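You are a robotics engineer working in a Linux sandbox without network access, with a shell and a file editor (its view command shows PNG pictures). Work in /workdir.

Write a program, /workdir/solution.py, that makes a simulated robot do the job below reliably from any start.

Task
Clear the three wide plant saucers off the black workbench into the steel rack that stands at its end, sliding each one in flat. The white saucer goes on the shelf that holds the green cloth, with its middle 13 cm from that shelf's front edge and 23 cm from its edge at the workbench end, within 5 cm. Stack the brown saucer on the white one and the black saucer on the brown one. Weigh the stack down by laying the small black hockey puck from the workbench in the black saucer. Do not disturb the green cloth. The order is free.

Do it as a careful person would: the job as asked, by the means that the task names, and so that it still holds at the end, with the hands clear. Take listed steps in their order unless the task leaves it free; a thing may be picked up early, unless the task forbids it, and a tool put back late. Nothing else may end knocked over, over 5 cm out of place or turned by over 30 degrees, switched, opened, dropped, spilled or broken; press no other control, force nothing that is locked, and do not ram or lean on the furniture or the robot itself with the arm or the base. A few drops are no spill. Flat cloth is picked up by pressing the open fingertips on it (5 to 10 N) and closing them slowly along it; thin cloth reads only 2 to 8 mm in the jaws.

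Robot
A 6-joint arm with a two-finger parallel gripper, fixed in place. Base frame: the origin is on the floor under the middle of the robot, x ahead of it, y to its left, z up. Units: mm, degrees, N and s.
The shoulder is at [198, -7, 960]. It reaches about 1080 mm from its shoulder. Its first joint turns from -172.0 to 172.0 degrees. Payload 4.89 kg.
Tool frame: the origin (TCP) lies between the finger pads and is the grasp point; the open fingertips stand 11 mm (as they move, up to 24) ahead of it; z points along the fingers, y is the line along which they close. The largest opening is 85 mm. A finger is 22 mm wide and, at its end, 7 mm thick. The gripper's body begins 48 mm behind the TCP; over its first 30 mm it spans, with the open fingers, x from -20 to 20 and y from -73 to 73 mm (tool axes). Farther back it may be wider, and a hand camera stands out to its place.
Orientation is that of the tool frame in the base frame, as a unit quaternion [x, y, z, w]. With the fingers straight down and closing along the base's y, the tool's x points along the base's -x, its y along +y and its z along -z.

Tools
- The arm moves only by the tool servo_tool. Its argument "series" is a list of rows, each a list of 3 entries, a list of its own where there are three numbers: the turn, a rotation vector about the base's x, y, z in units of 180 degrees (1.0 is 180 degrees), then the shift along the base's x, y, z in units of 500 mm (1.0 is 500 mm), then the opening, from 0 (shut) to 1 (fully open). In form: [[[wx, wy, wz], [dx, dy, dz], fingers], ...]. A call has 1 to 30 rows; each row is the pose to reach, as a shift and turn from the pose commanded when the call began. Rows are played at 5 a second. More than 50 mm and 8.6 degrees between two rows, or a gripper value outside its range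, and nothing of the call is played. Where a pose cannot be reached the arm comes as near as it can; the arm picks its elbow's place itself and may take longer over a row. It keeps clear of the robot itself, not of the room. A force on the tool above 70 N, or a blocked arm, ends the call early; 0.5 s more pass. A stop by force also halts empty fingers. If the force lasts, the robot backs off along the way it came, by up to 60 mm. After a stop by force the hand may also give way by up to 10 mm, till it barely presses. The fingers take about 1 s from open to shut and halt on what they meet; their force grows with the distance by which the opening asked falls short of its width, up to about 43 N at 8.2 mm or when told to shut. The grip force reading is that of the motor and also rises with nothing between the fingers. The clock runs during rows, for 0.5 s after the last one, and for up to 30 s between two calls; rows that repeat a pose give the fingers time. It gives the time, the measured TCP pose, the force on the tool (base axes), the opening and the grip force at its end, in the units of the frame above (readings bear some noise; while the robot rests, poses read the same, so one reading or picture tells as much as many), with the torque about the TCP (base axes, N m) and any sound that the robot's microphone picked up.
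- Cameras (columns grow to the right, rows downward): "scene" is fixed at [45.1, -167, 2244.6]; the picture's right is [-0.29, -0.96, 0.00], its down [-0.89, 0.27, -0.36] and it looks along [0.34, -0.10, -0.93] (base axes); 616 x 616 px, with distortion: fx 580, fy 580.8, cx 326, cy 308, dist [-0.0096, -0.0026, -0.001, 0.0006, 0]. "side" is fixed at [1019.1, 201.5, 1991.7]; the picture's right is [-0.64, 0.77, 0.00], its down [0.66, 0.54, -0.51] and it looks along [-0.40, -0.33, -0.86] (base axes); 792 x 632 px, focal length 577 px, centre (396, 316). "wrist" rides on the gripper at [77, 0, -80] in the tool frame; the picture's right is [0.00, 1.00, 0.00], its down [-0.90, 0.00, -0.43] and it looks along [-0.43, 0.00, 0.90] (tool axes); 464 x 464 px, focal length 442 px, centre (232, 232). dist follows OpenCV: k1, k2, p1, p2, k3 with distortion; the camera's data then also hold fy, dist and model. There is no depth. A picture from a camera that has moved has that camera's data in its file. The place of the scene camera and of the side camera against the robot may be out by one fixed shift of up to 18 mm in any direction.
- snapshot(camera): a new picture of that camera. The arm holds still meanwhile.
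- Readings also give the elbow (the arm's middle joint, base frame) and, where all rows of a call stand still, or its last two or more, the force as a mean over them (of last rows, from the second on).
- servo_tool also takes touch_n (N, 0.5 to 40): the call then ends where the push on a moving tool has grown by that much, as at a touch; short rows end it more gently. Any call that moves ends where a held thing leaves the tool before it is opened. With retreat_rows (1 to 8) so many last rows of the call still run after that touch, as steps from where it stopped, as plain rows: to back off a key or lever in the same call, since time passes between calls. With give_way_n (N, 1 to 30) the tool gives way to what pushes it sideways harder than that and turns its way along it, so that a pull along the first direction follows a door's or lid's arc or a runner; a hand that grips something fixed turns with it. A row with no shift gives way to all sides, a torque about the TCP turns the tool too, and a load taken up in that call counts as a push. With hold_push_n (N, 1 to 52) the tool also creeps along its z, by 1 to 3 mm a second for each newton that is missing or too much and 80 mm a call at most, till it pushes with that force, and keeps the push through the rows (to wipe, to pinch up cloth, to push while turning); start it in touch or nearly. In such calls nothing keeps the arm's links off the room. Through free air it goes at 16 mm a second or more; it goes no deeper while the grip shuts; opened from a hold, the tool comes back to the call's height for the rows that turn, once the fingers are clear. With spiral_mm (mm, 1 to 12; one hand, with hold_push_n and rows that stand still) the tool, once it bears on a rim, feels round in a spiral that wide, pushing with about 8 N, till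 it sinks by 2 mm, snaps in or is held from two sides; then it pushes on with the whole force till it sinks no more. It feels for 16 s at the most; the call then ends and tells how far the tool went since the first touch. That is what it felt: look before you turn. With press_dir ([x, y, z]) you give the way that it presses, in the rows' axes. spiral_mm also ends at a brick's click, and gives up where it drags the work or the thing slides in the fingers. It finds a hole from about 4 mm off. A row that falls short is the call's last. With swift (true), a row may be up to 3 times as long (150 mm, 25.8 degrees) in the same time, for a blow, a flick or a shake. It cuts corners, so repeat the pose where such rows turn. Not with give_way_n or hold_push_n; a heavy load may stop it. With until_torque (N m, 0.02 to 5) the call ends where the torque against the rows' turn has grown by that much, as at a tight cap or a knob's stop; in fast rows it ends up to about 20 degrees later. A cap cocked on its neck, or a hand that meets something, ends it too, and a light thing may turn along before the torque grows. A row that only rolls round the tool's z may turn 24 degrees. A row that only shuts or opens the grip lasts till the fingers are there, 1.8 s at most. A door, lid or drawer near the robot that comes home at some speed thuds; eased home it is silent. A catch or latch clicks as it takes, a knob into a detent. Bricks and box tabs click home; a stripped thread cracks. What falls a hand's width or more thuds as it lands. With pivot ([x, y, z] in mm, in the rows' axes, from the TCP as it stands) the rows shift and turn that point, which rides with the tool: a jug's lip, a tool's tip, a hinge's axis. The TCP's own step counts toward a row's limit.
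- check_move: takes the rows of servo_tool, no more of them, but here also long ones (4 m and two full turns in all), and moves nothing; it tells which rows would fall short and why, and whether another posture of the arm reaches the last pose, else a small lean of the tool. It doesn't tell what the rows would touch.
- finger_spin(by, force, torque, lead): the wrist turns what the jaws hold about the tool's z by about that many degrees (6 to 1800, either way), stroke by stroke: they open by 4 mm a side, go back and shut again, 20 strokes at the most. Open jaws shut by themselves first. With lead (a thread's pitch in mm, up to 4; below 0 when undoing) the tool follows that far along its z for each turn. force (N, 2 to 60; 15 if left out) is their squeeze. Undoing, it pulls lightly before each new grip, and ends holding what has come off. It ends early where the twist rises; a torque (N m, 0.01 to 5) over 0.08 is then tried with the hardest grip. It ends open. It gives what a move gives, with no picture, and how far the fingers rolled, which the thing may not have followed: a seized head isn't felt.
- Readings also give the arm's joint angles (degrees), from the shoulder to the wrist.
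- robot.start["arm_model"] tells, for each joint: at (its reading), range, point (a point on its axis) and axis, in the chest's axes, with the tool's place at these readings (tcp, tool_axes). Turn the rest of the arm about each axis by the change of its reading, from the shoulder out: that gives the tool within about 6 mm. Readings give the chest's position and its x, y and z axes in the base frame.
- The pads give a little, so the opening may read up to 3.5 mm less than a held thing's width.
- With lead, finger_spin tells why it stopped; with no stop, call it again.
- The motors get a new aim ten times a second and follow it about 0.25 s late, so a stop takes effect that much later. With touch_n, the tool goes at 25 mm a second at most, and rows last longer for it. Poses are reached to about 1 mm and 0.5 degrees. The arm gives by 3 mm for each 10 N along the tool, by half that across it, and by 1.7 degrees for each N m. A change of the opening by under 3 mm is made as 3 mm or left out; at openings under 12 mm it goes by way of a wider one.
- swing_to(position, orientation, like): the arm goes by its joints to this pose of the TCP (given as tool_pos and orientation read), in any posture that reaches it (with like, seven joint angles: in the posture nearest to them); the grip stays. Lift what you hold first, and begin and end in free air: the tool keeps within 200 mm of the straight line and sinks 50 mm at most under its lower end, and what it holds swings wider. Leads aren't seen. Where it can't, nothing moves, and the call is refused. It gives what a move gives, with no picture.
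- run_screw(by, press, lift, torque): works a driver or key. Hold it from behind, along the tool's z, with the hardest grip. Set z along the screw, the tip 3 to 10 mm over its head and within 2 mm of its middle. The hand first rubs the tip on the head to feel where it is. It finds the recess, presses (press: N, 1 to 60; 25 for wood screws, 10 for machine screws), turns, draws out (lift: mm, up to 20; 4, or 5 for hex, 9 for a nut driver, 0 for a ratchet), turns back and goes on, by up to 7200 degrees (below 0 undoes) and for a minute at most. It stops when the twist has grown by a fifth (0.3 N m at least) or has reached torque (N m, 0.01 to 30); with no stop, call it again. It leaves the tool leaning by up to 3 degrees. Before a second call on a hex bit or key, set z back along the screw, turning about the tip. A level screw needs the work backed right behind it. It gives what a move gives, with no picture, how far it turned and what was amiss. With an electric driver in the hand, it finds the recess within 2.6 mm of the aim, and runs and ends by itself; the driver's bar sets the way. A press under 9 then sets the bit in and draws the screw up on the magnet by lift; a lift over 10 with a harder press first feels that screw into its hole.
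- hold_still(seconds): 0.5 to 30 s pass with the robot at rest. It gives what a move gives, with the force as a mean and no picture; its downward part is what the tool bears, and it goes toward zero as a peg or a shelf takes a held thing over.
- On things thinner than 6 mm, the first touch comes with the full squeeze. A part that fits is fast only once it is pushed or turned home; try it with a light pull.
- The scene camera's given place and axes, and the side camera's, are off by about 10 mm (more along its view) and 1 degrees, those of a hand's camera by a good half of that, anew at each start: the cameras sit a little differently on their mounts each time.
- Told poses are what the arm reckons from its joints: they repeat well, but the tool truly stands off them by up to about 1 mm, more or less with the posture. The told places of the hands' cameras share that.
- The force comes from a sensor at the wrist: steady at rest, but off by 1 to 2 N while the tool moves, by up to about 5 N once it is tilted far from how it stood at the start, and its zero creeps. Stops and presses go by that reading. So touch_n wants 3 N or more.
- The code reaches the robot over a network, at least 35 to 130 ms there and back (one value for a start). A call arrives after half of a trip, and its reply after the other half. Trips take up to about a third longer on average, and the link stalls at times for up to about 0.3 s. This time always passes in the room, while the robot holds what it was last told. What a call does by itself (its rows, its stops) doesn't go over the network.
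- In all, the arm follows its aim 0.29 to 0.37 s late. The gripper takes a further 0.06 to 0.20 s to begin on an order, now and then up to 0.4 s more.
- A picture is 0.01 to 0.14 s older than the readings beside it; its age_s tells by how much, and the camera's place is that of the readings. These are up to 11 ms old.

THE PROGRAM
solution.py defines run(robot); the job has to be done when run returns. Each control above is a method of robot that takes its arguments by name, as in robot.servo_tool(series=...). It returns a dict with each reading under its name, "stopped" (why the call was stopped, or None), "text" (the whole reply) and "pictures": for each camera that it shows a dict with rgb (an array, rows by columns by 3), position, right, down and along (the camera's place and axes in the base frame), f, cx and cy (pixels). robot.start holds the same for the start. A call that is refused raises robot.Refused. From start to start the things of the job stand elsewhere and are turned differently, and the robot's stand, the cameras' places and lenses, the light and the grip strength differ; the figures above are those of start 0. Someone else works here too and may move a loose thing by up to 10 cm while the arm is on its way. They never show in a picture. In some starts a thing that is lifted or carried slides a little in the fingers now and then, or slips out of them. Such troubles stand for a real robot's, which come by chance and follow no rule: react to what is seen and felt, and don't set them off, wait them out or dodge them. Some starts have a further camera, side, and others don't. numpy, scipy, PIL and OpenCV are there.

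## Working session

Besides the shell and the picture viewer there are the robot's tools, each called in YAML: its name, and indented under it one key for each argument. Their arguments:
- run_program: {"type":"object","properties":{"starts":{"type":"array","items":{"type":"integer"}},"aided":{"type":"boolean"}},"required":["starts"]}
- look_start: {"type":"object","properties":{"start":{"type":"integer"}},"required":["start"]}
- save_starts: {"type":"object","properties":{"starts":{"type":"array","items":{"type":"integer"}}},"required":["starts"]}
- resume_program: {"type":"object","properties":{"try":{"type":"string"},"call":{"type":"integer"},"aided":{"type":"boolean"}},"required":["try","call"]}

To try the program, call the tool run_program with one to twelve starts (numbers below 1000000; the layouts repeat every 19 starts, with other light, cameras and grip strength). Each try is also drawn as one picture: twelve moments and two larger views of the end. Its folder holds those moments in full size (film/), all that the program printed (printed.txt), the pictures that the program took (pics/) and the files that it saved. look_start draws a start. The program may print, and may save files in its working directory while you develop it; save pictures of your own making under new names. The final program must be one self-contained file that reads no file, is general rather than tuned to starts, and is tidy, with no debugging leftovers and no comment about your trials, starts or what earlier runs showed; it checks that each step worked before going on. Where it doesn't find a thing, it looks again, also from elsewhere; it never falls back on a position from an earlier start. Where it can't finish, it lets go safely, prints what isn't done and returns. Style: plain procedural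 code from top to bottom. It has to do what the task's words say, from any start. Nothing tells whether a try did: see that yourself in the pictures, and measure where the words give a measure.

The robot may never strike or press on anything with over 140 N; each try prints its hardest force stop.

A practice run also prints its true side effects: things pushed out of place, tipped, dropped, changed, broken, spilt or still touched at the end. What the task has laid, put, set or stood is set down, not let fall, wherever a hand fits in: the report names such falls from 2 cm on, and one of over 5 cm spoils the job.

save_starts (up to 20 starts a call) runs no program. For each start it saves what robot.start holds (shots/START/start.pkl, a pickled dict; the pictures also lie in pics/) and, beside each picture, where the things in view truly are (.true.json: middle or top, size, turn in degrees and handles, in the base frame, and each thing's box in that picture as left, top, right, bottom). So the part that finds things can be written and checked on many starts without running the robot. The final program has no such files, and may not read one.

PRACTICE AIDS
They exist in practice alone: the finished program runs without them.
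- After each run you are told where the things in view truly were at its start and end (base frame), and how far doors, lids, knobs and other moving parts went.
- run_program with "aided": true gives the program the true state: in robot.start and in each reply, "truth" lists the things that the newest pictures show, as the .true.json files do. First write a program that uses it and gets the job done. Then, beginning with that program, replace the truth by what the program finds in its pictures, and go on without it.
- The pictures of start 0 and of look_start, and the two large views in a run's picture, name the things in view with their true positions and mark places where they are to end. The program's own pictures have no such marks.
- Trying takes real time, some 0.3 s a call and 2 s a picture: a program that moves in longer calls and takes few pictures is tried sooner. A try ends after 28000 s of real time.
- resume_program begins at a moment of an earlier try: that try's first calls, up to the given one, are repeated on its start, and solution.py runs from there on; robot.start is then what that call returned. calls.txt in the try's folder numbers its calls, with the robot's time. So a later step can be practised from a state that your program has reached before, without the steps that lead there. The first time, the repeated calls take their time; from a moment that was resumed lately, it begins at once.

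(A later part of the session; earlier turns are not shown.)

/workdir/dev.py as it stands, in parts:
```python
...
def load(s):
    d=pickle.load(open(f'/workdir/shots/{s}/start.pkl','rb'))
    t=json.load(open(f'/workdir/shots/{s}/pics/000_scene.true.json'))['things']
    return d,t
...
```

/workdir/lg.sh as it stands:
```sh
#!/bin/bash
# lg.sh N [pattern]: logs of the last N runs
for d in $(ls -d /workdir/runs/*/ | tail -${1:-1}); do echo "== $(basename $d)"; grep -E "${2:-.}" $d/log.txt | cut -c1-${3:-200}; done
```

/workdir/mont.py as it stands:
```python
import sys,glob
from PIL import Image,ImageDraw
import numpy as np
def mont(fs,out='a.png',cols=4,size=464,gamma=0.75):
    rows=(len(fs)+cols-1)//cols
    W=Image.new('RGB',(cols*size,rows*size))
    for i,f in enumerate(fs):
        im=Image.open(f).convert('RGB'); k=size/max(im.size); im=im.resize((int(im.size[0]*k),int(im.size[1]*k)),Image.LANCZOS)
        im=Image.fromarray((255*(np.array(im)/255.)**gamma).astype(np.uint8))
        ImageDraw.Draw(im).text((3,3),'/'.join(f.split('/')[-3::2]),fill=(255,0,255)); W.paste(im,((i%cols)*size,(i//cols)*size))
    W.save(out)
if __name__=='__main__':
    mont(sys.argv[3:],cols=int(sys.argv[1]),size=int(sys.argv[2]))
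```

run_program:
  starts: [19,20,26,27,30,33]
  aided: true

```text
start 19: the program ran to its end; ended at 89 s after 112 calls; force stops 0; side effects: none; picture: runs/008_start19/film.png
truly, at the start (base frame, mm): plant saucer middle [417.0, -361.0, 891.0], turned 45.0 degrees; car care rack third shelf top [226.0, -877.0, 980.0], turned -135.0 degrees; plant saucer middle [619.0, -159.0, 891.0], turned 45.0 degrees; plant saucer middle [806.0, 56.0, 891.0], turned 45.0 degrees; hockey puck middle [719.0, -438.0, 893.0], turned -155.0 degrees; glass cloth middle [120.0, -965.0, 983.0], its own corners [[116.0, -1100.0, 983.0], [251.0, -973.0, 984.0], [125.0, -837.0, 983.0], [-10.0, -964.0, 983.0]], 100% lying open; cable ends drawer middle [766.0, -536.0, 1240.0], slid to 0.0 (shut 0.0, open 105.0); tube patches drawer middle [821.0, -480.0, 1240.0], slid to 0.0 (shut 0.0, open 105.0); spoke nuts drawer middle [766.0, -536.0, 1294.0], slid to 0.0 (shut 0.0, open 105.0); staples drawer middle [821.0, -480.0, 1294.0], slid to 0.0 (shut 0.0, open 105.0); glove dryer switch middle [469.0, -505.0, 916.0], turned to -0.0 degrees (shut 0.0, open 50.0); reflectors drawer middle [710.0, -592.0, 1240.0], slid to 0.0 (shut 0.0, open 105.0); rack bolts drawer middle [877.0, -424.0, 1240.0], slid to 0.0 (shut 0.0, open 105.0); coin cells drawer middle [766.0, -536.0, 1348.0], slid to 0.0 (shut 0.0, open 105.0); cable clips drawer middle [821.0, -480.0, 1348.0], slid to 0.0 (shut 0.0, open 105.0); chain links drawer middle [710.0, -592.0, 1294.0], slid to 0.0 (shut 0.0, open 105.0)
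truly, at the end (base frame, mm): plant saucer middle [402.0, -346.0, 891.0], turned 43.0 degrees; car care rack third shelf top [226.0, -877.0, 980.0], turned -135.0 degrees; plant saucer middle [619.0, -159.0, 891.0], turned 45.0 degrees; plant saucer middle [806.0, 56.0, 891.0], turned 45.0 degrees; hockey puck middle [719.0, -438.0, 893.0], turned -155.0 degrees; glass cloth middle [120.0, -965.0, 983.0], its own corners [[116.0, -1100.0, 983.0], [251.0, -973.0, 984.0], [125.0, -837.0, 983.0], [-10.0, -964.0, 983.0]], 100% lying open; glove dryer switch middle [469.0, -505.0, 916.0], turned to -0.0 degrees (shut 0.0, open 50.0); glove dryer middle [585.0, -542.0, 917.0], turned -135.0 degrees
truly, parts that move: cable ends drawer slides from 0 (shut) to 105 (open) mm: 0 at the start, 0 to 0 on the way, 0 at the end; tube patches drawer slides from 0 (shut) to 105 (open) mm: 0 at the start, 0 to 0 on the way, 0 at the end; spoke nuts drawer slides from 0 (shut) to 105 (open) mm: 0 at the start, 0 to 0 on the way, 0 at the end; staples drawer slides from 0 (shut) to 105 (open) mm: 0 at the start, 0 to 0 on the way, 0 at the end; glove dryer switch turns from 0 (shut) to 50 (open) degrees: -0 at the start, -0 to -0 on the way, -0 at the end; reflectors drawer slides from 0 (shut) to 105 (open) mm: 0 at the start, 0 to 0 on the way, 0 at the end; rack bolts drawer slides from 0 (shut) to 105 (open) mm: 0 at the start, 0 to 0 on the way, 0 at the end; coin cells drawer slides from 0 (shut) to 105 (open) mm: 0 at the start, 0 to 0 on the way, 0 at the end

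start 20: the program ran to its end; ended at 345 s after 208 calls; force stops 0; side effects: none; picture: runs/008_start20/film.png
truly, at the start (base frame, mm): plant saucer middle [431.0, 417.0, 891.0], turned 135.0 degrees; car care rack third shelf top [948.0, 226.0, 980.0], turned -45.0 degrees; plant saucer middle [230.0, 619.0, 891.0], turned 135.0 degrees; plant saucer middle [14.0, 806.0, 891.0], turned 135.0 degrees; hockey puck middle [490.0, 769.0, 893.0], turned -16.0 degrees; glass cloth middle [1036.0, 120.0, 983.0], its own corners [[1171.0, 117.0, 983.0], [1044.0, 252.0, 984.0], [908.0, 125.0, 983.0], [1034.0, -10.0, 983.0]], 100% lying open
truly, at the end (base frame, mm): plant saucer middle [819.0, 251.0, 991.0], turned 148.0 degrees; car care rack third shelf top [948.0, 226.0, 980.0], turned -45.0 degrees; plant saucer middle [821.0, 251.0, 1013.0], turned 126.0 degrees; plant saucer middle [823.0, 248.0, 1035.0], turned 128.0 degrees; hockey puck middle [490.0, 769.0, 893.0], turned -16.0 degrees; glass cloth middle [1036.0, 120.0, 983.0], its own corners [[1171.0, 117.0, 983.0], [1044.0, 252.0, 984.0], [908.0, 125.0, 983.0], [1034.0, -10.0, 983.0]], 100% lying open; car towel middle [840.0, 319.0, 1371.0], its own corners [[1027.0, 367.0, 1363.0], [1024.0, 373.0, 1369.0], [1018.0, 380.0, 1376.0], [1015.0, 358.0, 1380.0]], 26% lying open; car sponge middle [940.0, 106.0, 1376.0]
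truly, parts that move: ground screws drawer slides from 0 (shut) to 105 (open) mm: 0 at the start, 0 to 0 on the way, 0 at the end; cable clips drawer slides from 0 (shut) to 105 (open) mm: 0 at the start, 0 to 0 on the way, 0 at the end; grey wire nuts drawer slides from 0 (shut) to 105 (open) mm: 0 at the start, 0 to 0 on the way, 0 at the end; spark plugs drawer slides from 0 (shut) to 105 (open) mm: 0 at the start, 0 to 0 on the way, 0 at the end; diodes drawer slides from 0 (shut) to 105 (open) mm: 0 at the start, 0 to 0 on the way, 0 at the end; yellow terminals drawer slides from 0 (shut) to 105 (open) mm: 0 at the start, 0 to 0 on the way, 0 at the end; battery nuts drawer slides from 0 (shut) to 105 (open) mm: 0 at the start, 0 to 0 on the way, 0 at the end; staples drawer slides from 0 (shut) to 105 (open) mm: 0 at the start, 0 to 0 on the way, -0 at the end

start 26: the program ran to its end; ended at 101 s after 117 calls; force stops 0; side effects: none; picture: runs/008_start26/film.png
truly, at the start (base frame, mm): plant saucer middle [346.0, -431.0, 891.0], turned 45.0 degrees; car care rack third shelf top [155.0, -948.0, 980.0], turned -135.0 degrees; plant saucer middle [548.0, -230.0, 891.0], turned 45.0 degrees; plant saucer middle [735.0, -14.0, 891.0], turned 45.0 degrees; hockey puck middle [662.0, -494.0, 893.0], turned -92.0 degrees; glass cloth middle [49.0, -1036.0, 983.0], its own corners [[46.0, -1171.0, 983.0], [181.0, -1044.0, 984.0], [54.0, -908.0, 983.0], [-81.0, -1034.0, 983.0]], 100% lying open; glove dryer switch middle [399.0, -576.0, 916.0], turned to -0.0 degrees (shut 0.0, open 50.0); car towel middle [248.0, -840.0, 1371.0], its own corners [[297.0, -1027.0, 1363.0], [302.0, -1024.0, 1369.0], [309.0, -1018.0, 1376.0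], [287.0, -1015.0, 1380.0]], 26% lying open
truly, at the end (base frame, mm): plant saucer middle [322.0, -408.0, 891.0], turned 42.0 degrees; car care rack third shelf top [155.0, -948.0, 980.0], turned -135.0 degrees; plant saucer middle [548.0, -230.0, 891.0], turned 45.0 degrees; plant saucer middle [735.0, -14.0, 891.0], turned 45.0 degrees; hockey puck middle [662.0, -494.0, 893.0], turned -92.0 degrees; glass cloth middle [49.0, -1036.0, 983.0], its own corners [[46.0, -1171.0, 983.0], [181.0, -1044.0, 984.0], [54.0, -908.0, 983.0], [-81.0, -1034.0, 983.0]], 100% lying open; glove dryer switch middle [399.0, -576.0, 916.0], turned to -0.0 degrees (shut 0.0, open 50.0); glove dryer middle [514.0, -613.0, 917.0], turned -135.0 degrees
truly, parts that move: glove dryer switch turns from 0 (shut) to 50 (open) degrees: -0 at the start, -0 to -0 on the way, -0 at the end; staples drawer slides from 0 (shut) to 105 (open) mm: 0 at the start, 0 to 0 on the way, 0 at the end; tube patches drawer slides from 0 (shut) to 105 (open) mm: 0 at the start, 0 to 0 on the way, 0 at the end; spoke nuts drawer slides from 0 (shut) to 105 (open) mm: 0 at the start, 0 to 0 on the way, 0 at the end; cable ends drawer slides from 0 (shut) to 105 (open) mm: 0 at the start, 0 to 0 on the way, 0 at the end; cable clips drawer slides from 0 (shut) to 105 (open) mm: 0 at the start, 0 to 0 on the way, 0 at the end; coin cells drawer slides from 0 (shut) to 105 (open) mm: 0 at the start, 0 to 0 on the way, 0 at the end; test clips drawer slides from 0 (shut) to 105 (open) mm: 0 at the start, 0 to 0 on the way, 0 at the end

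start 27: the program ran to its end; ended at 307 s after 189 calls; force stops 0; side effects: none; picture: runs/008_start27/film.png
truly, at the start (base frame, mm): plant saucer middle [382.0, -467.0, 891.0], turned 45.0 degrees; car care rack third shelf top [191.0, -983.0, 980.0], turned -135.0 degrees; plant saucer middle [583.0, -265.0, 891.0], turned 45.0 degrees; plant saucer middle [771.0, -50.0, 891.0], turned 45.0 degrees; hockey puck middle [654.0, -550.0, 893.0], turned 123.0 degrees; glass cloth middle [84.0, -1071.0, 983.0], its own corners [[81.0, -1206.0, 983.0], [216.0, -1079.0, 984.0], [89.0, -943.0, 983.0], [-46.0, -1070.0, 983.0]], 100% lying open
truly, at the end (base frame, mm): plant saucer middle [213.0, -850.0, 991.0], turned 47.0 degrees; car care rack third shelf top [191.0, -983.0, 980.0], turned -135.0 degrees; plant saucer middle [214.0, -850.0, 1013.0], turned 18.0 degrees; plant saucer middle [214.0, -852.0, 1035.0], turned 2.0 degrees; hockey puck middle [654.0, -550.0, 893.0], turned 123.0 degrees; glass cloth middle [84.0, -1071.0, 983.0], its own corners [[81.0, -1206.0, 983.0], [216.0, -1079.0, 984.0], [89.0, -943.0, 983.0], [-46.0, -1070.0, 983.0]], 100% lying open; car towel middle [283.0, -875.0, 1371.0], its own corners [[332.0, -1062.0, 1363.0], [338.0, -1059.0, 1369.0], [344.0, -1054.0, 1376.0], [322.0, -1051.0, 1380.0]], 26% lying open
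truly, parts that move: spark plugs drawer slides from 0 (shut) to 105 (open) mm: 0 at the start, 0 to 0 on the way, 0 at the end; yellow terminals drawer slides from 0 (shut) to 105 (open) mm: 0 at the start, 0 to 0 on the way, 0 at the end; ground screws drawer slides from 0 (shut) to 105 (open) mm: 0 at the start, 0 to 0 on the way, 0 at the end; grey wire nuts drawer slides from 0 (shut) to 105 (open) mm: 0 at the start, 0 to 0 on the way, 0 at the end; diodes drawer slides from 0 (shut) to 105 (open) mm: 0 at the start, 0 to 0 on the way, 0 at the end; cable clips drawer slides from 0 (shut) to 105 (open) mm: 0 at the start, 0 to 0 on the way, 0 at the end; fifteen amp fuses drawer slides from 0 (shut) to 105 (open) mm: 0 at the start, 0 to 0 on the way, 0 at the end; spent cells drawer slides from 0 (shut) to 105 (open) mm: 0 at the start, 0 to 0 on the way, 0 at the end

start 30: the program ran to its end; ended at 69 s after 100 calls; force stops 0; side effects: none; picture: runs/008_start30/film.png
truly, at the start (base frame, mm): plant saucer middle [417.0, -219.0, 891.0], turned 45.0 degrees; car care rack third shelf top [226.0, -735.0, 980.0], turned -135.0 degrees; plant saucer middle [619.0, -18.0, 891.0], turned 45.0 degrees; plant saucer middle [806.0, 198.0, 891.0], turned 45.0 degrees; hockey puck middle [770.0, -322.0, 893.0], turned 151.0 degrees; glass cloth middle [120.0, -824.0, 983.0], its own corners [[116.0, -959.0, 983.0], [251.0, -832.0, 984.0], [125.0, -696.0, 983.0], [-10.0, -822.0, 983.0]], 100% lying open
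truly, at the end (base frame, mm): plant saucer middle [406.0, -208.0, 891.0], turned 45.0 degrees; car care rack third shelf top [226.0, -735.0, 980.0], turned -135.0 degrees; plant saucer middle [619.0, -18.0, 891.0], turned 45.0 degrees; plant saucer middle [806.0, 198.0, 891.0], turned 45.0 degrees; hockey puck middle [770.0, -322.0, 893.0], turned 151.0 degrees; glass cloth middle [120.0, -824.0, 983.0], its own corners [[116.0, -959.0, 983.0], [251.0, -832.0, 984.0], [125.0, -696.0, 983.0], [-10.0, -822.0, 983.0]], 100% lying open; glove dryer switch middle [469.0, -363.0, 916.0], turned to -0.0 degrees (shut 0.0, open 50.0); glove dryer middle [585.0, -401.0, 917.0], turned -135.0 degrees
truly, parts that move: coin cells drawer slides from 0 (shut) to 105 (open) mm: 0 at the start, 0 to 0 on the way, 0 at the end; spoke nuts drawer slides from 0 (shut) to 105 (open) mm: 0 at the start, 0 to 0 on the way, 0 at the end; toggles drawer slides from 0 (shut) to 105 (open) mm: 0 at the start, 0 to 0 on the way, 0 at the end; battery nuts drawer slides from 0 (shut) to 105 (open) mm: 0 at the start, 0 to 0 on the way, 0 at the end; chain links drawer slides from 0 (shut) to 105 (open) mm: 0 at the start, 0 to 0 on the way, 0 at the end; cable ends drawer slides from 0 (shut) to 105 (open) mm: 0 at the start, 0 to 0 on the way, 0 at the end; valve caps drawer slides from 0 (shut) to 105 (open) mm: 0 at the start, 0 to 0 on the way, 0 at the end; cable clips drawer slides from 0 (shut) to 105 (open) mm: 0 at the start, 0 to 0 on the way, 0 at the end

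start 33: the program ran to its end; ended at 333 s after 194 calls; force stops 0; side effects: none; picture: runs/008_start33/film.png
truly, at the start (base frame, mm): plant saucer middle [417.0, -431.0, 891.0], turned 45.0 degrees; car care rack third shelf top [226.0, -948.0, 980.0], turned -135.0 degrees; plant saucer middle [619.0, -230.0, 891.0], turned 45.0 degrees; plant saucer middle [806.0, -14.0, 891.0], turned 45.0 degrees; hockey puck middle [657.0, -483.0, 893.0], turned -120.0 degrees; glass cloth middle [120.0, -1036.0, 983.0], its own corners [[116.0, -1171.0, 983.0], [251.0, -1044.0, 984.0], [125.0, -908.0, 983.0], [-10.0, -1034.0, 983.0]], 100% lying open
truly, at the end (base frame, mm): plant saucer middle [247.0, -815.0, 991.0], turned 45.0 degrees; car care rack third shelf top [226.0, -948.0, 980.0], turned -135.0 degrees; plant saucer middle [247.0, -816.0, 1013.0], turned 21.0 degrees; plant saucer middle [248.0, -820.0, 1035.0], turned 14.0 degrees; hockey puck middle [249.0, -821.0, 1059.0], turned -81.0 degrees; glass cloth middle [120.0, -1036.0, 983.0], its own corners [[116.0, -1171.0, 983.0], [251.0, -1044.0, 984.0], [125.0, -908.0, 983.0], [-10.0, -1034.0, 983.0]], 100% lying open; car towel middle [318.0, -840.0, 1371.0], its own corners [[367.0, -1027.0, 1363.0], [373.0, -1024.0, 1369.0], [379.0, -1018.0, 1376.0], [358.0, -1015.0, 1380.0]], 26% lying open
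truly, parts that move: yellow terminals drawer slides from 0 (shut) to 105 (open) mm: 0 at the start, 0 to 0 on the way, 0 at the end; spark plugs drawer slides from 0 (shut) to 105 (open) mm: 0 at the start, 0 to 0 on the way, 0 at the end; blue terminals drawer slides from 0 (shut) to 105 (open) mm: 0 at the start, 0 to 0 on the way, 0 at the end; spent cells drawer slides from 0 (shut) to 105 (open) mm: 0 at the start, 0 to 0 on the way, 0 at the end; fifteen amp fuses drawer slides from 0 (shut) to 105 (open) mm: 0 at the start, 0 to 0 on the way, 0 at the end; diodes drawer slides from 0 (shut) to 105 (open) mm: 0 at the start, 0 to 0 on the way, 0 at the end; ten amp fuses drawer slides from 0 (shut) to 105 (open) mm: 0 at the start, 0 to 0 on the way, 0 at the end; relays drawer slides from 0 (shut) to 105 (open) mm: 0 at the start, 0 to 0 on the way, 0 at the end
```

```bash
cd /workdir && ./lg.sh 6 'NO LOOK|refused|swing off|no route|STUCK|FAILED|END|lifted|#tilt|#in hand|#stopped|None|puck' 230 | head -120
```

```text
== 008_start19
41 53s refused [ -12.1  -11.4  150.5   43.3 -122.1   81.9] [ -30.1   -5.4  157.3   61.8 -128.9   90. ] it found no way there; nothing moved
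43 54s refused [ -21.    -8.8  153.8   52.  -124.8   85.6] [ -30.1   -5.4  157.3   61.8 -128.9   90. ] it found no way there; nothing moved
45 56s refused [ -25.5   -7.3  155.5   56.6 -126.9   87.9] [ -30.1   -5.4  157.3   61.8 -128.9   90. ] it found no way there; nothing moved
47 56s refused [ -27.3   -6.5  156.3   59.  -127.7   88.3] [ -30.1   -5.4  157.3   61.8 -128.9   90. ] it found no way there; nothing moved
47 56s swing off [ -30.1   -5.4  157.3   61.8 -128.9   90. ] [ -27.3   -6.5  156.3   59.  -127.7   88.3] 84.8
48 56s refused [ -27.3   -6.5  156.3   59.  -127.7   88.3] [ -30.1   -5.4  157.3   61.8 -128.9   90. ] it found no way there; nothing moved
49 56s refused [ -27.3   -6.5  156.3   59.  -127.7   88.3] [ -30.1   -5.4  157.3   61.8 -128.9   90. ] it found no way there; nothing moved
50 56s refused [ -27.3   -6.5  156.3   59.  -127.7   88.3] [ -30.1   -5.4  157.3   61.8 -128.9   90. ] it found no way there; nothing moved
51 56s refused [ -27.3   -6.5  156.3   59.  -127.7   88.3] [ -30.1   -5.4  157.3   61.8 -128.9   90. ] it found no way there; nothing moved
51 56s swing off [ -30.1   -5.4  157.3   61.8 -128.9   90. ] [ -27.3   -6.5  156.3   59.  -127.7   88.3] 84.8
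52 56s refused [ -27.3   -6.5  156.3   59.  -127.7   88.3] [ -30.1   -5.4  157.3   61.8 -128.9   90. ] it found no way there; nothing moved
53 56s refused [ -27.3   -6.5  156.3   59.  -127.7   88.3] [ -30.1   -5.4  157.3   61.8 -128.9   90. ] it found no way there; nothing moved
54 56s refused [ -27.3   -6.5  156.3   59.  -127.7   88.3] [ -30.1   -5.4  157.3   61.8 -128.9   90. ] it found no way there; nothing moved
55 56s refused [ -27.3   -6.5  156.3   59.  -127.7   88.3] [ -30.1   -5.4  157.3   61.8 -128.9   90. ] it found no way there; nothing moved
55 56s swing off [ -30.1   -5.4  157.3   61.8 -128.9   90. ] [ -27.3   -6.5  156.3   59.  -127.7   88.3] 84.8
56 56s refused [ -27.3   -6.5  156.3   59.  -127.7   88.3] [ -30.1   -5.4  157.3   61.8 -128.9   90. ] it found no way there; nothing moved
57 56s refused [ -27.3   -6.5  156.3   59.  -127.7   88.3] [ -30.1   -5.4  157.3   61.8 -128.9   90. ] it found no way there; nothing moved
58 56s refused [ -27.3   -6.5  156.3   59.  -127.7   88.3] [ -30.1   -5.4  157.3   61.8 -128.9   90. ] it found no way there; nothing moved
59 56s refused [ -27.3   -6.5  156.3   59.  -127.7   88.3] [ -30.1   -5.4  157.3   61.8 -128.9   90. ] it found no way there; nothing moved
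59 56s swing off [ -30.1   -5.4  157.3   61.8 -128.9   90. ] [ -27.3   -6.5  156.3   59.  -127.7   88.3] 84.8
69 71s refused [ -14.6  -11.   151.3   43.2 -124.1   85.5] [ -30.1   -5.4  157.3   61.8 -128.9   90. ] it found no way there; nothing moved
71 72s refused [ -22.2   -8.5  154.2   52.  -125.9   87.8] [ -30.1   -5.4  157.3   61.8 -128.9   90. ] it found no way there; nothing moved
73 73s refused [ -26.1   -6.8  155.9   57.4 -127.5   88.8] [ -30.1   -5.4  157.3   61.8 -128.9   90. ] it found no way there; nothing moved
74 73s refused [ -26.1   -6.8  155.9   57.4 -127.5   88.8] [ -27.6   -6.3  156.3   58.9 -128.2   89.3] it found no way there; nothing moved
74 73s swing off [ -27.6   -6.3  156.3   58.9 -128.2   89.3] [ -26.1   -6.8  155.9   57.4 -127.5   88.8] 84.8
75 73s refused [ -26.1   -6.8  155.9   57.4 -127.5   88.8] [ -30.1   -5.4  157.3   61.8 -128.9   90. ] it found no way there; nothing moved
76 73s refused [ -26.1   -6.8  155.9   57.4 -127.5   88.8] [ -30.1   -5.4  157.3   61.8 -128.9   90. ] it found no way there; nothing moved
77 73s refused [ -26.1   -6.8  155.9   57.4 -127.5   88.8] [ -30.1   -5.4  157.3   61.8 -128.9   90. ] it found no way there; nothing moved
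78 73s refused [ -26.1   -6.8  155.9   57.4 -127.5   88.8] [ -27.7   -6.2  156.4   59.2 -128.1   89.3] it found no way there; nothing moved
78 73s swing off [ -27.7   -6.2  156.4   59.2 -128.1   89.3] [ -26.1   -6.8  155.9   57.4 -127.5   88.8] 84.8
79 73s refused [ -26.1   -6.8  155.9   57.4 -127.5   88.8] [ -30.1   -5.4  157.3   61.8 -128.9   90. ] it found no way there; nothing moved
80 73s refused [ -26.1   -6.8  155.9   57.4 -127.5   88.8] [ -30.1   -5.4  157.3   61.8 -128.9   90. ] it found no way there; nothing moved
81 73s refused [ -26.1   -6.8  155.9   57.4 -127.5   88.8] [ -30.1   -5.4  157.3   61.8 -128.9   90. ] it found no way there; nothing moved
82 73s refused [ -26.1   -6.8  155.9   57.4 -127.5   88.8] [ -27.7   -6.2  156.4   59.2 -128.1   89.3] it found no way there; nothing moved
82 73s swing off [ -27.7   -6.2  156.4   59.2 -128.1   89.3] [ -26.1   -6.8  155.9   57.4 -127.5   88.8] 84.8
83 73s refused [ -26.1   -6.8  155.9   57.4 -127.5   88.8] [ -30.1   -5.4  157.3   61.8 -128.9   90. ] it found no way there; nothing moved
84 73s refused [ -26.1   -6.8  155.9   57.4 -127.5   88.8] [ -30.1   -5.4  157.3   61.8 -128.9   90. ] it found no way there; nothing moved
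85 73s refused [ -26.1   -6.8  155.9   57.4 -127.5   88.8] [ -30.1   -5.4  157.3   61.8 -128.9   90. ] it found no way there; nothing moved
86 73s refused [ -26.1   -6.8  155.9   57.4 -127.5   88.8] [ -27.7   -6.2  156.4   59.2 -128.1   89.3] it found no way there; nothing moved
86 73s swing off [ -27.7   -6.2  156.4   59.2 -128.1   89.3] [ -26.1   -6.8  155.9   57.4 -127.5   88.8] 84.8
95 86s refused [ -14.6  -10.9  151.4   43.7 -124.1   85.7] [ -30.1   -5.4  157.3   61.8 -128.9   90. ] it found no way there; nothing moved
97 87s refused [ -22.2   -8.3  154.2   52.2 -126.1   87.8] [ -30.1   -5.4  157.3   61.8 -128.9   90. ] it found no way there; nothing moved
99 88s refused [ -26.1   -6.9  155.7   57.  -127.5   88.7] [ -30.1   -5.4  157.3   61.8 -128.9   90. ] it found no way there; nothing moved
100 88s refused [ -26.1   -6.9  155.7   57.  -127.5   88.7] [ -27.7   -6.3  156.3   58.9 -128.1   89.3] it found no way there; nothing moved
100 88s swing off [ -27.7   -6.3  156.3   58.9 -128.1   89.3] [ -26.1   -6.9  155.7   57.  -127.5   88.7] 84.8
101 88s refused [ -26.1   -6.9  155.7   57.  -127.5   88.7] [ -30.1   -5.4  157.3   61.8 -128.9   90. ] it found no way there; nothing moved
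102 88s refused [ -26.1   -6.9  155.7   57.  -127.5   88.7] [ -30.1   -5.4  157.3   61.8 -128.9   90. ] it found no way there; nothing moved
103 88s refused [ -26.1   -6.9  155.7   57.  -127.5   88.7] [ -30.1   -5.4  157.3   61.8 -128.9   90. ] it found no way there; nothing moved
104 88s refused [ -26.1   -6.9  155.7   57.  -127.5   88.7] [ -27.7   -6.3  156.3   58.9 -128.1   89.2] it found no way there; nothing moved
104 88s swing off [ -27.7   -6.3  156.3   58.9 -128.1   89.2] [ -26.1   -6.9  155.7   57.  -127.5   88.7] 84.8
105 88s refused [ -26.1   -6.9  155.7   57.  -127.5   88.7] [ -30.1   -5.4  157.3   61.8 -128.9   90. ] it found no way there; nothing moved
106 88s refused [ -26.1   -6.9  155.7   57.  -127.5   88.7] [ -30.1   -5.4  157.3   61.8 -128.9   90. ] it found no way there; nothing moved
107 88s refused [ -26.1   -6.9  155.7   57.  -127.5   88.7] [ -30.1   -5.4  157.3   61.8 -128.9   90. ] it found no way there; nothing moved
108 88s refused [ -26.1   -6.9  155.7   57.  -127.5   88.7] [ -27.7   -6.3  156.3   58.9 -128.1   89.2] it found no way there; nothing moved
108 88s swing off [ -27.7   -6.3  156.3   58.9 -128.1   89.2] [ -26.1   -6.9  155.7   57.  -127.5   88.7] 84.8
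109 88s refused [ -26.1   -6.9  155.7   57.  -127.5   88.7] [ -30.1   -5.4  157.3   61.8 -128.9   90. ] it found no way there; nothing moved
110 88s refused [ -26.1   -6.9  155.7   57.  -127.5   88.7] [ -30.1   -5.4  157.3   61.8 -128.9   90. ] it found no way there; nothing moved
111 88s refused [ -26.1   -6.9  155.7   57.  -127.5   88.7] [ -30.1   -5.4  157.3   61.8 -128.9   90. ] it found no way there; nothing moved
112 88s refused [ -26.1   -6.9  155.7   57.  -127.5   88.7] [ -27.7   -6.3  156.3   58.9 -128.1   89.2] it found no way there; nothing moved
112 88s swing off [ -27.7   -6.3  156.3   58.9 -128.1   89.2] [ -26.1   -6.9  155.7   57.  -127.5   88.7] 84.8
112 88s FAILED white
112 88s END {'white': [-160, -41, 902], 'brown': [-446, -20, 902], 'black': [-730, -40, 902], 'puck': [-319, 248, 906]} cpu 6.4
== 008_start20
47 69s lifted 28.6 [ 0.3  2.1 -0.4] [-107.2  -30.4    9.7] true [  0.4   2.3 139.3]
94 149s lifted 25.0 [ 0.3  2.  -0. ] [-141.4  -69.8   15. ] true [ -0.6   3.1 138.6]
141 234s lifted 29.7 [0.7 2.1 0.4] [-102.5  -60.    28. ] true [  0.3   1.9 137.8]
144 240s   #in hand black swing_to [  0.3   1.9 137.8] -> [-26.2   2.7 142.8] at [-263.2   99.  1410. ] tilt 0 w 16.8 None
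208 345s END {'white': [231, 136, 1002], 'brown': [233, 138, 1024], 'black': [236, 137, 1046], 'puck': [-368, 270, 906]} cpu 14.7
== 008_start26
44 60s refused [ -28.5  -15.7  153.2   53.  -124.4   86.2] [ -41.8   -5.5  157.4   61.8 -129.2   90. ] it found no way there; nothing moved
45 60s refused [ -28.5  -15.7  153.2   53.  -124.4   86.2] [ -41.8   -5.5  157.4   61.8 -129.2   90. ] it found no way there; nothing moved
47 61s refused [ -35.3  -10.7  155.4   57.3 -126.5   87.9] [ -41.8   -5.5  157.4   61.8 -129.2   90. ] it found no way there; nothing moved
49 62s refused [ -38.2   -8.5  156.4   59.7 -127.5   88.6] [ -41.8   -5.5  157.4   61.8 -129.2   90. ] it found no way there; nothing moved
49 62s swing off [ -41.8   -5.5  157.4   61.8 -129.2   90. ] [ -38.2   -8.5  156.4   59.7 -127.5   88.6] 85.3
50 62s refused [ -38.2   -8.5  156.4   59.7 -127.5   88.6] [ -41.8   -5.5  157.4   61.8 -129.2   90. ] it found no way there; nothing moved
51 62s refused [ -38.2   -8.5  156.4   59.7 -127.5   88.6] [ -41.8   -5.5  157.4   61.8 -129.2   90. ] it found no way there; nothing moved
52 62s refused [ -38.2   -8.5  156.4   59.7 -127.5   88.6] [ -41.8   -5.5  157.4   61.8 -129.2   90. ] it found no way there; nothing moved
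53 62s refused [ -38.2   -8.5  156.4   59.7 -127.5   88.6] [ -41.8   -5.5  157.4   61.8 -129.2   90. ] it found no way there; nothing moved
53 62s swing off [ -41.8   -5.5  157.4   61.8 -129.2   90. ] [ -38.2   -8.5  156.4   59.7 -127.5   88.6] 85.3
54 62s refused [ -38.2   -8.5  156.4   59.7 -127.5   88.6] [ -41.8   -5.5  157.4   61.8 -129.2   90. ] it found no way there; nothing moved
55 62s refused [ -38.2   -8.5  156.4   59.7 -127.5   88.6] [ -41.8   -5.5  157.4   61.8 -129.2   90. ] it found no way there; nothing moved
56 62s refused [ -38.2   -8.5  156.4   59.7 -127.5   88.6] [ -41.8   -5.5  157.4   61.8 -129.2   90. ] it found no way there; nothing moved
57 62s refused [ -38.2   -8.5  156.4   59.7 -127.5   88.6] [ -41.8   -5.5  157.4   61.8 -129.2   90. ] it found no way there; nothing moved
57 62s swing off [ -41.8   -5.5  157.4   61.8 -129.2   90. ] [ -38.2   -8.5  156.4   59.7 -127.5   88.6] 85.3
58 62s refused [ -38.2   -8.5  156.4   59.7 -127.5   88.6] [ -41.8   -5.5  157.4   61.8 -129.2   90. ] it found no way there; nothing moved
59 62s refused [ -38.2   -8.5  156.4   59.7 -127.5   88.6] [ -41.8   -5.5  157.4   61.8 -129.2   90. ] it found no way there; nothing moved
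60 62s refused [ -38.2   -8.5  156.4   59.7 -127.5   88.6] [ -41.8   -5.5  157.4   61.8 -129.2   90. ] it found no way there; nothing moved
61 62s refused [ -38.2   -8.5  156.4   59.7 -127.5   88.6] [ -41.8   -5.5  157.4   61.8 -129.2   90. ] it found no way there; nothing moved
61 62s swing off [ -41.8   -5.5  157.4   61.8 -129.2   90. ] [ -38.2   -8.5  156.4   59.7 -127.5   88.6] 85.3
72 79s refused [ -28.6  -16.2  153.3   54.2 -121.4   83.1] [ -41.8   -5.5  157.4   61.8 -129.2   90. ] it found no way there; nothing moved
73 79s refused [ -28.6  -16.2  153.3   54.2 -121.4   83.1] [ -41.8   -5.5  157.4   61.8 -129.2   90. ] it found no way there; nothing moved
75 80s refused [ -35.3  -11.1  155.3   57.7 -125.1   86.6] [ -41.8   -5.5  157.4   61.8 -129.2   90. ] it found no way there; nothing moved
77 81s refused [ -38.3   -8.7  156.4   59.9 -126.6   87.9] [ -41.8   -5.5  157.4   61.8 -129.2   90. ] it found no way there; nothing moved
77 81s swing off [ -41.8   -5.5  157.4   61.8 -129.2   90. ] [ -38.3   -8.7  156.4   59.9 -126.6   87.9] 85.3
78 81s refused [ -38.3   -8.7  156.4   59.9 -126.6   87.9] [ -41.8   -5.5  157.4   61.8 -129.2   90. ] it found no way there; nothing moved
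79 81s refused [ -38.3   -8.7  156.4   59.9 -126.6   87.9] [ -41.8   -5.5  157.4   61.8 -129.2   90. ] it found no way there; nothing moved
80 81s refused [ -38.3   -8.7  156.4   59.9 -126.6   87.9] [ -41.8   -5.5  157.4   61.8 -129.2   90. ] it found no way there; nothing moved
81 81s refused [ -38.3   -8.7  156.4   59.9 -126.6   87.9] [ -41.8   -5.5  157.4   61.8 -129.2   90. ] it found no way there; nothing moved
81 81s swing off [ -41.8   -5.5  157.4   61.8 -129.2   90. ] [ -38.3   -8.7  156.4   59.9 -126.6   87.9] 85.3
82 81s refused [ -38.3   -8.7  156.4   59.9 -126.6   87.9] [ -41.8   -5.5  157.4   61.8 -129.2   90. ] it found no way there; nothing moved
83 81s refused [ -38.3   -8.7  156.4   59.9 -126.6   87.9] [ -41.8   -5.5  157.4   61.8 -129.2   90. ] it found no way there; nothing moved
84 81s refused [ -38.3   -8.7  156.4   59.9 -126.6   87.9] [ -41.8   -5.5  157.4   61.8 -129.2   90. ] it found no way there; nothing moved
85 81s refused [ -38.3   -8.7  156.4   59.9 -126.6   87.9] [ -41.8   -5.5  157.4   61.8 -129.2   90. ] it found no way there; nothing moved
85 81s swing off [ -41.8   -5.5  157.4   61.8 -129.2   90. ] [ -38.3   -8.7  156.4   59.9 -126.6   87.9] 85.3
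86 81s refused [ -38.3   -8.7  156.4   59.9 -126.6   87.9] [ -41.8   -5.5  157.4   61.8 -129.2   90. ] it found no way there; nothing moved
87 81s refused [ -38.3   -8.7  156.4   59.9 -126.6   87.9] [ -41.8   -5.5  157.4   61.8 -129.2   90. ] it found no way there; nothing moved
88 81s refused [ -38.3   -8.7  156.4   59.9 -126.6   87.9] [ -41.8   -5.5  157.4   61.8 -129.2   90. ] it found no way there; nothing moved
89 81s refused [ -38.3   -8.7  156.4   59.9 -126.6   87.9] [ -41.8   -5.5  157.4   61.8 -129.2   90. ] it found no way there; nothing moved
89 81s swing off [ -41.8   -5.5  157.4   61.8 -129.2   90. ] [ -38.3   -8.7  156.4   59.9 -126.6   87.9] 85.3
100 97s refused [ -28.2  -16.1  153.1   53.9 -121.9   83.1] [ -41.8   -5.5  157.4   61.8 -129.2   90. ] it found no way there; nothing moved
101 97s refused [ -28.2  -16.1  153.1   53.9 -121.9   83.1] [ -41.8   -5.5  157.4   61.8 -129.2   90. ] it found no way there; nothing moved
103 98s refused [ -35.4  -10.9  155.5   58.2 -124.8   86.5] [ -41.8   -5.5  157.4   61.8 -129.2   90. ] it found no way there; nothing moved
105 99s refused [ -38.2   -8.9  156.2   59.2 -126.7   88.1] [ -41.8   -5.5  157.4   61.8 -129.2   90. ] it found no way there; nothing moved
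105 99s swing off [ -41.8   -5.5  157.4   61.8 -129.2   90. ] [ -38.2   -8.9  156.2   59.2 -126.7   88.1] 85.3
106 99s refused [ -38.2   -8.9  156.2   59.2 -126.7   88.1] [ -41.8   -5.5  157.4   61.8 -129.2   90. ] it found no way there; nothing moved
107 99s refused [ -38.2   -8.9  156.2   59.2 -126.7   88.1] [ -41.8   -5.5  157.4   61.8 -129.2   90. ] it found no way there; nothing moved
108 99s refused [ -38.2   -8.9  156.2   59.2 -126.7   88.1] [ -41.8   -5.5  157.4   61.8 -129.2   90. ] it found no way there; nothing moved
109 99s refused [ -38.2   -8.9  156.2   59.2 -126.7   88.1] [ -41.8   -5.5  157.4   61.8 -129.2   90. ] it found no way there; nothing moved
109 99s swing off [ -41.8   -5.5  157.4   61.8 -129.2   90. ] [ -38.2   -8.9  156.2   59.2 -126.7   88.1] 85.3
```

```bash
cd /workdir && for d in runs/008_start{27,30,33}; do echo == $d; grep -E 'NO LOOK|no route|STUCK|FAILED|END|lifted|#tilt|#in hand|#stopped|None|puck|pinch ' $d/log.txt | cut -c1-200 | head -16; grep refused $d/log.txt | cut -d' ' -f4- | cut -c1-100 | uniq | head -4; done; echo; tail -22 runs/008_start20/log.txt | cut -c1-220; python3 mv.py 2>&1 | head -0; sed -n 145,152p runs/008_start20/calls.txt | cut -c1-300
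```

```text
== runs/008_start27
26 29s pinch white [-159.9  -19.8  902. ] (60, ([-159.9,  -44.4,  902. ]))
37 47s pinch white [-159.9  -48.1  902. ] (60, ([-159.9,  -48.1,  902. ]))
46 65s lifted 24.2 [-0.1  1.7  0.5] [-164.9   30.1    3.2] true [ -0.1   2.9 137.9]
48 70s   #in hand white swing_to [ -0.1   2.9 137.9] -> [  0.7   5.2 144.2] at [  37.4 -260.9 1001. ] tilt 0 w 16.3 None
49 72s   #in hand white swing_to [  0.7   5.2 144.2] -> [  0.9   7.6 150.4] at [ 238.9 -125.9 1072. ] tilt 1 w 13.9 None
80 120s pinch brown [-444.9  -20.5  902. ] (90, ([-444.9,  -20.5,  902. ]))
88 139s lifted 24.2 [-0.   1.3 -0.6] [-205.1   29.5   -6.8] true [ -1.4   2.8 138.2]
89 142s   #in hand brown swing_to [ -1.4   2.8 138.2] -> [ -0.4   5.6 147. ] at [-275.2  -70.   975. ] tilt 1 w 15.3 None
92 146s   #in hand brown swing_to [ -0.4   5.6 147. ] -> [ -1.    7.7 152.7] at [ 255.9  -76.4 1106. ] tilt 1 w 13.3 None
124 196s pinch black [-729.9  -39.6  902. ] (99, ([-729.9,  -39.6,  902. ]))
132 215s lifted 26.9 [ 0.3  1.9 -0.4] [-133.8    9.7   13.8] true [ -0.    2.1 138. ]
133 219s   #in hand black swing_to [ -0.    2.1 138. ] -> [  9.    4.9 145.4] at [-392.6   -2.1 1053. ] tilt 3 w 17.3 None
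189 306s END {'white': [230, 132, 1002], 'brown': [230, 132, 1024], 'black': [231, 134, 1046], 'puck': [-294, 231, 906]} cpu 20.6
== runs/008_start30
9 11s cal None
18 20s pinch white [-159.9  -19.8  902. ] (72, ([-159.9,  -32.8,  902. ]))
29 37s pinch white [-159.9  -35.4  902. ] (75, ([-159.9,  -35.4,  902. ]))
56 52s pinch white [-159.9  -35.4  902. ] (75, ([-159.9,  -35.4,  902. ]))
80 63s pinch white [-159.9  -35.4  902. ] (75, ([-159.9,  -35.4,  902. ]))
100 69s FAILED white
100 69s END {'white': [-160, -35, 902], 'brown': [-445, -19, 902], 'black': [-730, -40, 902], 'puck': [-337, 303, 906]} cpu 1.9
[  19.1   -7.6  153.1   51.3 -137.5   90.1] [   7.5   -3.6  155.8   62.2 -157.5   90. ] it found no 
[  13.1   -5.8  154.4   56.4 -147.2   90.4] [   7.5   -3.6  155.8   62.2 -157.5   90. ] it found no 
[  13.1   -5.8  154.4   56.4 -147.2   90.4] [  10.4   -4.6  155.1   59.4 -152.5   90. ] it found no 
[  11.6   -4.9  155.    59.1 -150.5   89.8] [   9.8   -4.4  155.2   60.  -153.5   90. ] it found no 
== runs/008_start33
25 30s pinch white [-160.6  -20.5  902. ] (66, ([-160.6,  -38.1,  902. ]))
36 48s pinch white [-160.6  -40.3  902. ] (63, ([-160.6,  -40.3,  902. ]))
44 66s lifted 26.1 [-0.9  1.4  0.1] [-211.5  150.5   -4.8] true [ -1.5   1.3 138.3]
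77 121s pinch brown [-445.6  -19.8  902. ] (90, ([-445.6,  -19.8,  902. ]))
85 139s lifted 25.0 [ 1.1  2.4 -0.3] [-106.6 -139.6   -7.7] true [  0.4   1.7 138.4]
90 149s   #in hand brown swing_to [  0.4   1.7 138.4] -> [ -0.3   3.2 143.2] at [ 238.9  -17.  1158. ] tilt 0 w 16.4 None
120 201s pinch black [-730.6  -40.3  902. ] (99, ([-730.6,  -40.3,  902. ]))
128 219s lifted 28.3 [ 0.7  2.1 -1. ] [-93.4 -70.9  -6.2] true [ -0.2   0.9 138. ]
132 228s   #in hand black swing_to [ -0.2   0.9 138. ] -> [  0.2   4.3 151.9] at [ 247.4 -207.9 1134. ] tilt 2 w 14.4 None
133 229s   #in hand black swing_to [  0.2   4.3 151.9] -> [  0.9   7.5 158.4] at [ 260.8  -21.9 1116. ] tilt 2 w 12.1 None
137 236s   #in hand black servo_tool [  0.9   7.5 158.4] -> [  0.8   3.2 158.8] at [ 229.  123. 1048.] tilt 1 w 12.1 stopped in row 7: the force on the tool changed by as much as was asked; the comman
176 301s puck width 68.6
177 302s puck landing 33.6
187 320s puck landed [ 0.4 -0.5  0.8] 68.6
194 333s END {'white': [231, 131, 1002], 'brown': [232, 132, 1024], 'black': [234, 135, 1046], 'puck': [234, 136, 1072]} cpu 19.6

73 113s   #moved white servo_tool [ 229.7  112.4 1002. ] -> [ 230.4  135.8 1002. ] tilt 0 hand [225.6 -33.4 999.4]
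81 124s seated True
85 130s pinch brown [-445.6  -19.8  902. ] (90, ([-445.6,  -19.8,  902. ]))
93 147s pinched [ 0.1 -0.5  0.5] 25.0
94 149s lifted 25.0 [ 0.3  2.  -0. ] [-141.4  -69.8   15. ] true [ -0.6   3.1 138.6]
94 149s landing brown 25.0 (81, ([ 225.7,  106.1, 1024. ]), ([ 204.1,  -30.2, 1014.5]), ([ 197.9,  -69.7, 1014.5]))
104 166s landed [-0.4 -0.   0.8] 25.0
113 180s push brown [ 224.7  106.1 1024. ] [ 230.4  135.8 1024. ] 78
120 194s   #moved brown servo_tool [ 224.7  106.1 1024. ] -> [ 231.8  137.2 1024. ] tilt 0 hand [ 203.2  -24.6 1020.9]
128 206s seated True
133 214s pinch black [-730.6  -40.3  902. ] (102, ([-730.6,  -40.3,  902. ]))
140 231s pinched [-0.1  0.1  0. ] 29.7
141 234s lifted 29.7 [0.7 2.1 0.4] [-102.5  -60.    28. ] true [  0.3   1.9 137.8]
141 234s landing black 29.7 (81, ([ 226.4,  102.9, 1046. ]), ([ 205.5,  -28.8, 1035.7]), ([ 198.5,  -72.9, 1035.7]))
144 240s   #in hand black swing_to [  0.3   1.9 137.8] -> [-26.2   2.7 142.8] at [-263.2   99.  1410. ] tilt 0 w 16.8 None
150 249s landing black 20.8 (81, ([ 227.8,  111.7, 1046. ]), ([ 205.5,  -28.8, 1037.3]), ([ 199.9,  -64.2, 1037.3]))
153 254s landed [-0.3 -0.5  0.7] 20.8
162 268s push black [ 201.4  115.2 1046. ] [ 231.8  137.2 1046. ] 78
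169 282s   #moved black servo_tool [ 201.4  115.2 1046. ] -> [ 236.1  137.2 1046. ] tilt 0 hand [ 102.8   34.6 1043.3]
177 294s seated True
208 345s DONE
208 345s END {'white': [231, 136, 1002], 'brown': [233, 138, 1024], 'black': [236, 137, 1046], 'puck': [-368, 270, 906]} cpu 14.7
145 241.9 s swing_to
146 243.2 s swing_to
147 244.8 s swing_to
148 246.2 s swing_to
149 247.5 s swing_to
150 249.2 s swing_to
151 250.2 s swing_to
152 251.9 s servo_tool
```

```bash
cd /workdir && tail -32 runs/008_start20/calls.txt | cut -c1-200 | awk '{printf "%s | ", $0} END{print ""}'; tail -30 runs/008_start27/calls.txt | cut -c1-200 | awk '{printf "%s | ", $0} END{print ""}'; python3 - <<'E'
import pickle,numpy as np
np.set_printoptions(precision=1,suppress=True)
from scipy.spatial.transform import Rotation as R
for s in (20,27,33):
  D=pickle.load(open(f'/workdir/runs/008_start{s}/data.pkl','rb'))
  for d in D:
    if d['tag'].startswith('puck'):
        z=R.from_quat(d['quat']).as_matrix()[:,2]@d['axes']
        print(s,d['tag'],(d['tcp']-d['origin'])@d['axes'],np.degrees(np.arctan2(z[1],z[0])).round(),d['truth']['puck'])
E
python3 mont.py 6 320 $(ls runs/008_start20/pics/*wrist.png | tail -7 | head -2) $(ls runs/008_start27/pics/*wrist.png | tail -7 | head -2) $(ls runs/008_start33/pics/*wrist.png | tail -3 | head -2) runs/008_start20/film/*1[01]* runs/008_start27/film/*1[01]*
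```

```text
177 294.0 s snapshot | 178 296.4 s swing_to | 179 297.8 s swing_to | 180 299.0 s swing_to | 181 301.2 s swing_to | 182 301.3 s snapshot | 183 303.6 s swing_to | 184 304.9 s swing_to | 185 305.0 s snapshot | 186 308.9 s servo_tool | 187 311.1 s servo_tool | 188 312.6 s swing_to | 189 314.9 s swing_to | 190 315.0 s snapshot | 191 316.3 s swing_to | 192 317.8 s swing_to | 193 317.9 s snapshot | 194 321.9 s servo_tool | 195 324.0 s servo_tool | 196 325.4 s swing_to | 197 326.8 s swing_to | 198 326.9 s snapshot | 199 328.2 s swing_to | 200 330.4 s swing_to | 201 330.5 s snapshot | 202 334.5 s servo_tool | 203 336.8 s servo_tool | 204 339.1 s swing_to | 205 341.4 s swing_to | 206 343.7 s swing_to | 207 345.1 s swing_to | 208 345.2 s snapshot | 
160 265.2 s swing_to | 161 266.6 s swing_to | 162 269.6 s servo_tool | 163 269.6 s snapshot | 164 271.1 s swing_to | 165 271.1 s snapshot | 166 272.6 s swing_to | 167 273.8 s swing_to | 168 273.9 s snapshot | 169 277.7 s servo_tool | 170 279.7 s servo_tool | 171 281.1 s swing_to | 172 282.3 s swing_to | 173 282.4 s snapshot | 174 283.7 s swing_to | 175 284.9 s swing_to | 176 285.0 s snapshot | 177 288.9 s servo_tool | 178 291.1 s servo_tool | 179 292.5 s swing_to | 180 293.7 s swing_to | 181 293.8 s snapshot | 182 295.1 s swing_to | 183 296.3 s swing_to | 184 296.4 s snapshot | 185 300.3 s servo_tool | 186 302.3 s servo_tool | 187 305.0 s swing_to | 188 306.5 s swing_to | 189 306.5 s snapshot | 
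20 puck [-348.9    3.8 1217.9] 90.0 [-367.8  270.1  905.5]
20 puckclose [-367.7  208.8  936.8] 90.0 [-367.8  270.1  905.5]
20 puck [-349.9    3.9 1218.1] 90.0 [-367.8  270.1  905.5]
20 puckclose [-367.7  210.3  936.6] 90.0 [-367.8  270.1  905.5]
20 puck [-349.7    3.5 1218.1] 90.0 [-367.8  270.1  905.5]
20 puckclose [-367.7  208.9  937.7] 90.0 [-367.8  270.1  905.5]
27 puck [-350.4    3.5 1217.9] 89.0 [-293.6  231.2  905.5]
27 puckclose [-328.5  181.2  936.9] 55.0 [-293.6  231.2  905.5]
27 puck [-350.     3.1 1217.8] 90.0 [-293.6  231.2  905.5]
27 puckclose [-327.9  181.6  937.1] 55.0 [-293.6  231.2  905.5]
27 puck [-350.3    3.5 1218.1] 90.0 [-293.6  231.2  905.5]
27 puckclose [-328.4  181.4  937.4] 55.0 [-293.6  231.2  905.5]
33 puck [-350.4    3.9 1217.7] 90.0 [-293.6  186.   905.5]
33 puckclose [-328.1  136.1  937. ] 55.0 [-293.6  186.   905.5]
33 puck [-350.     3.7 1218.8] 90.0 [-293.6  186.   905.5]
33 puckclose [-328.5  135.8  937.6] 55.0 [-293.6  186.   905.5]
```

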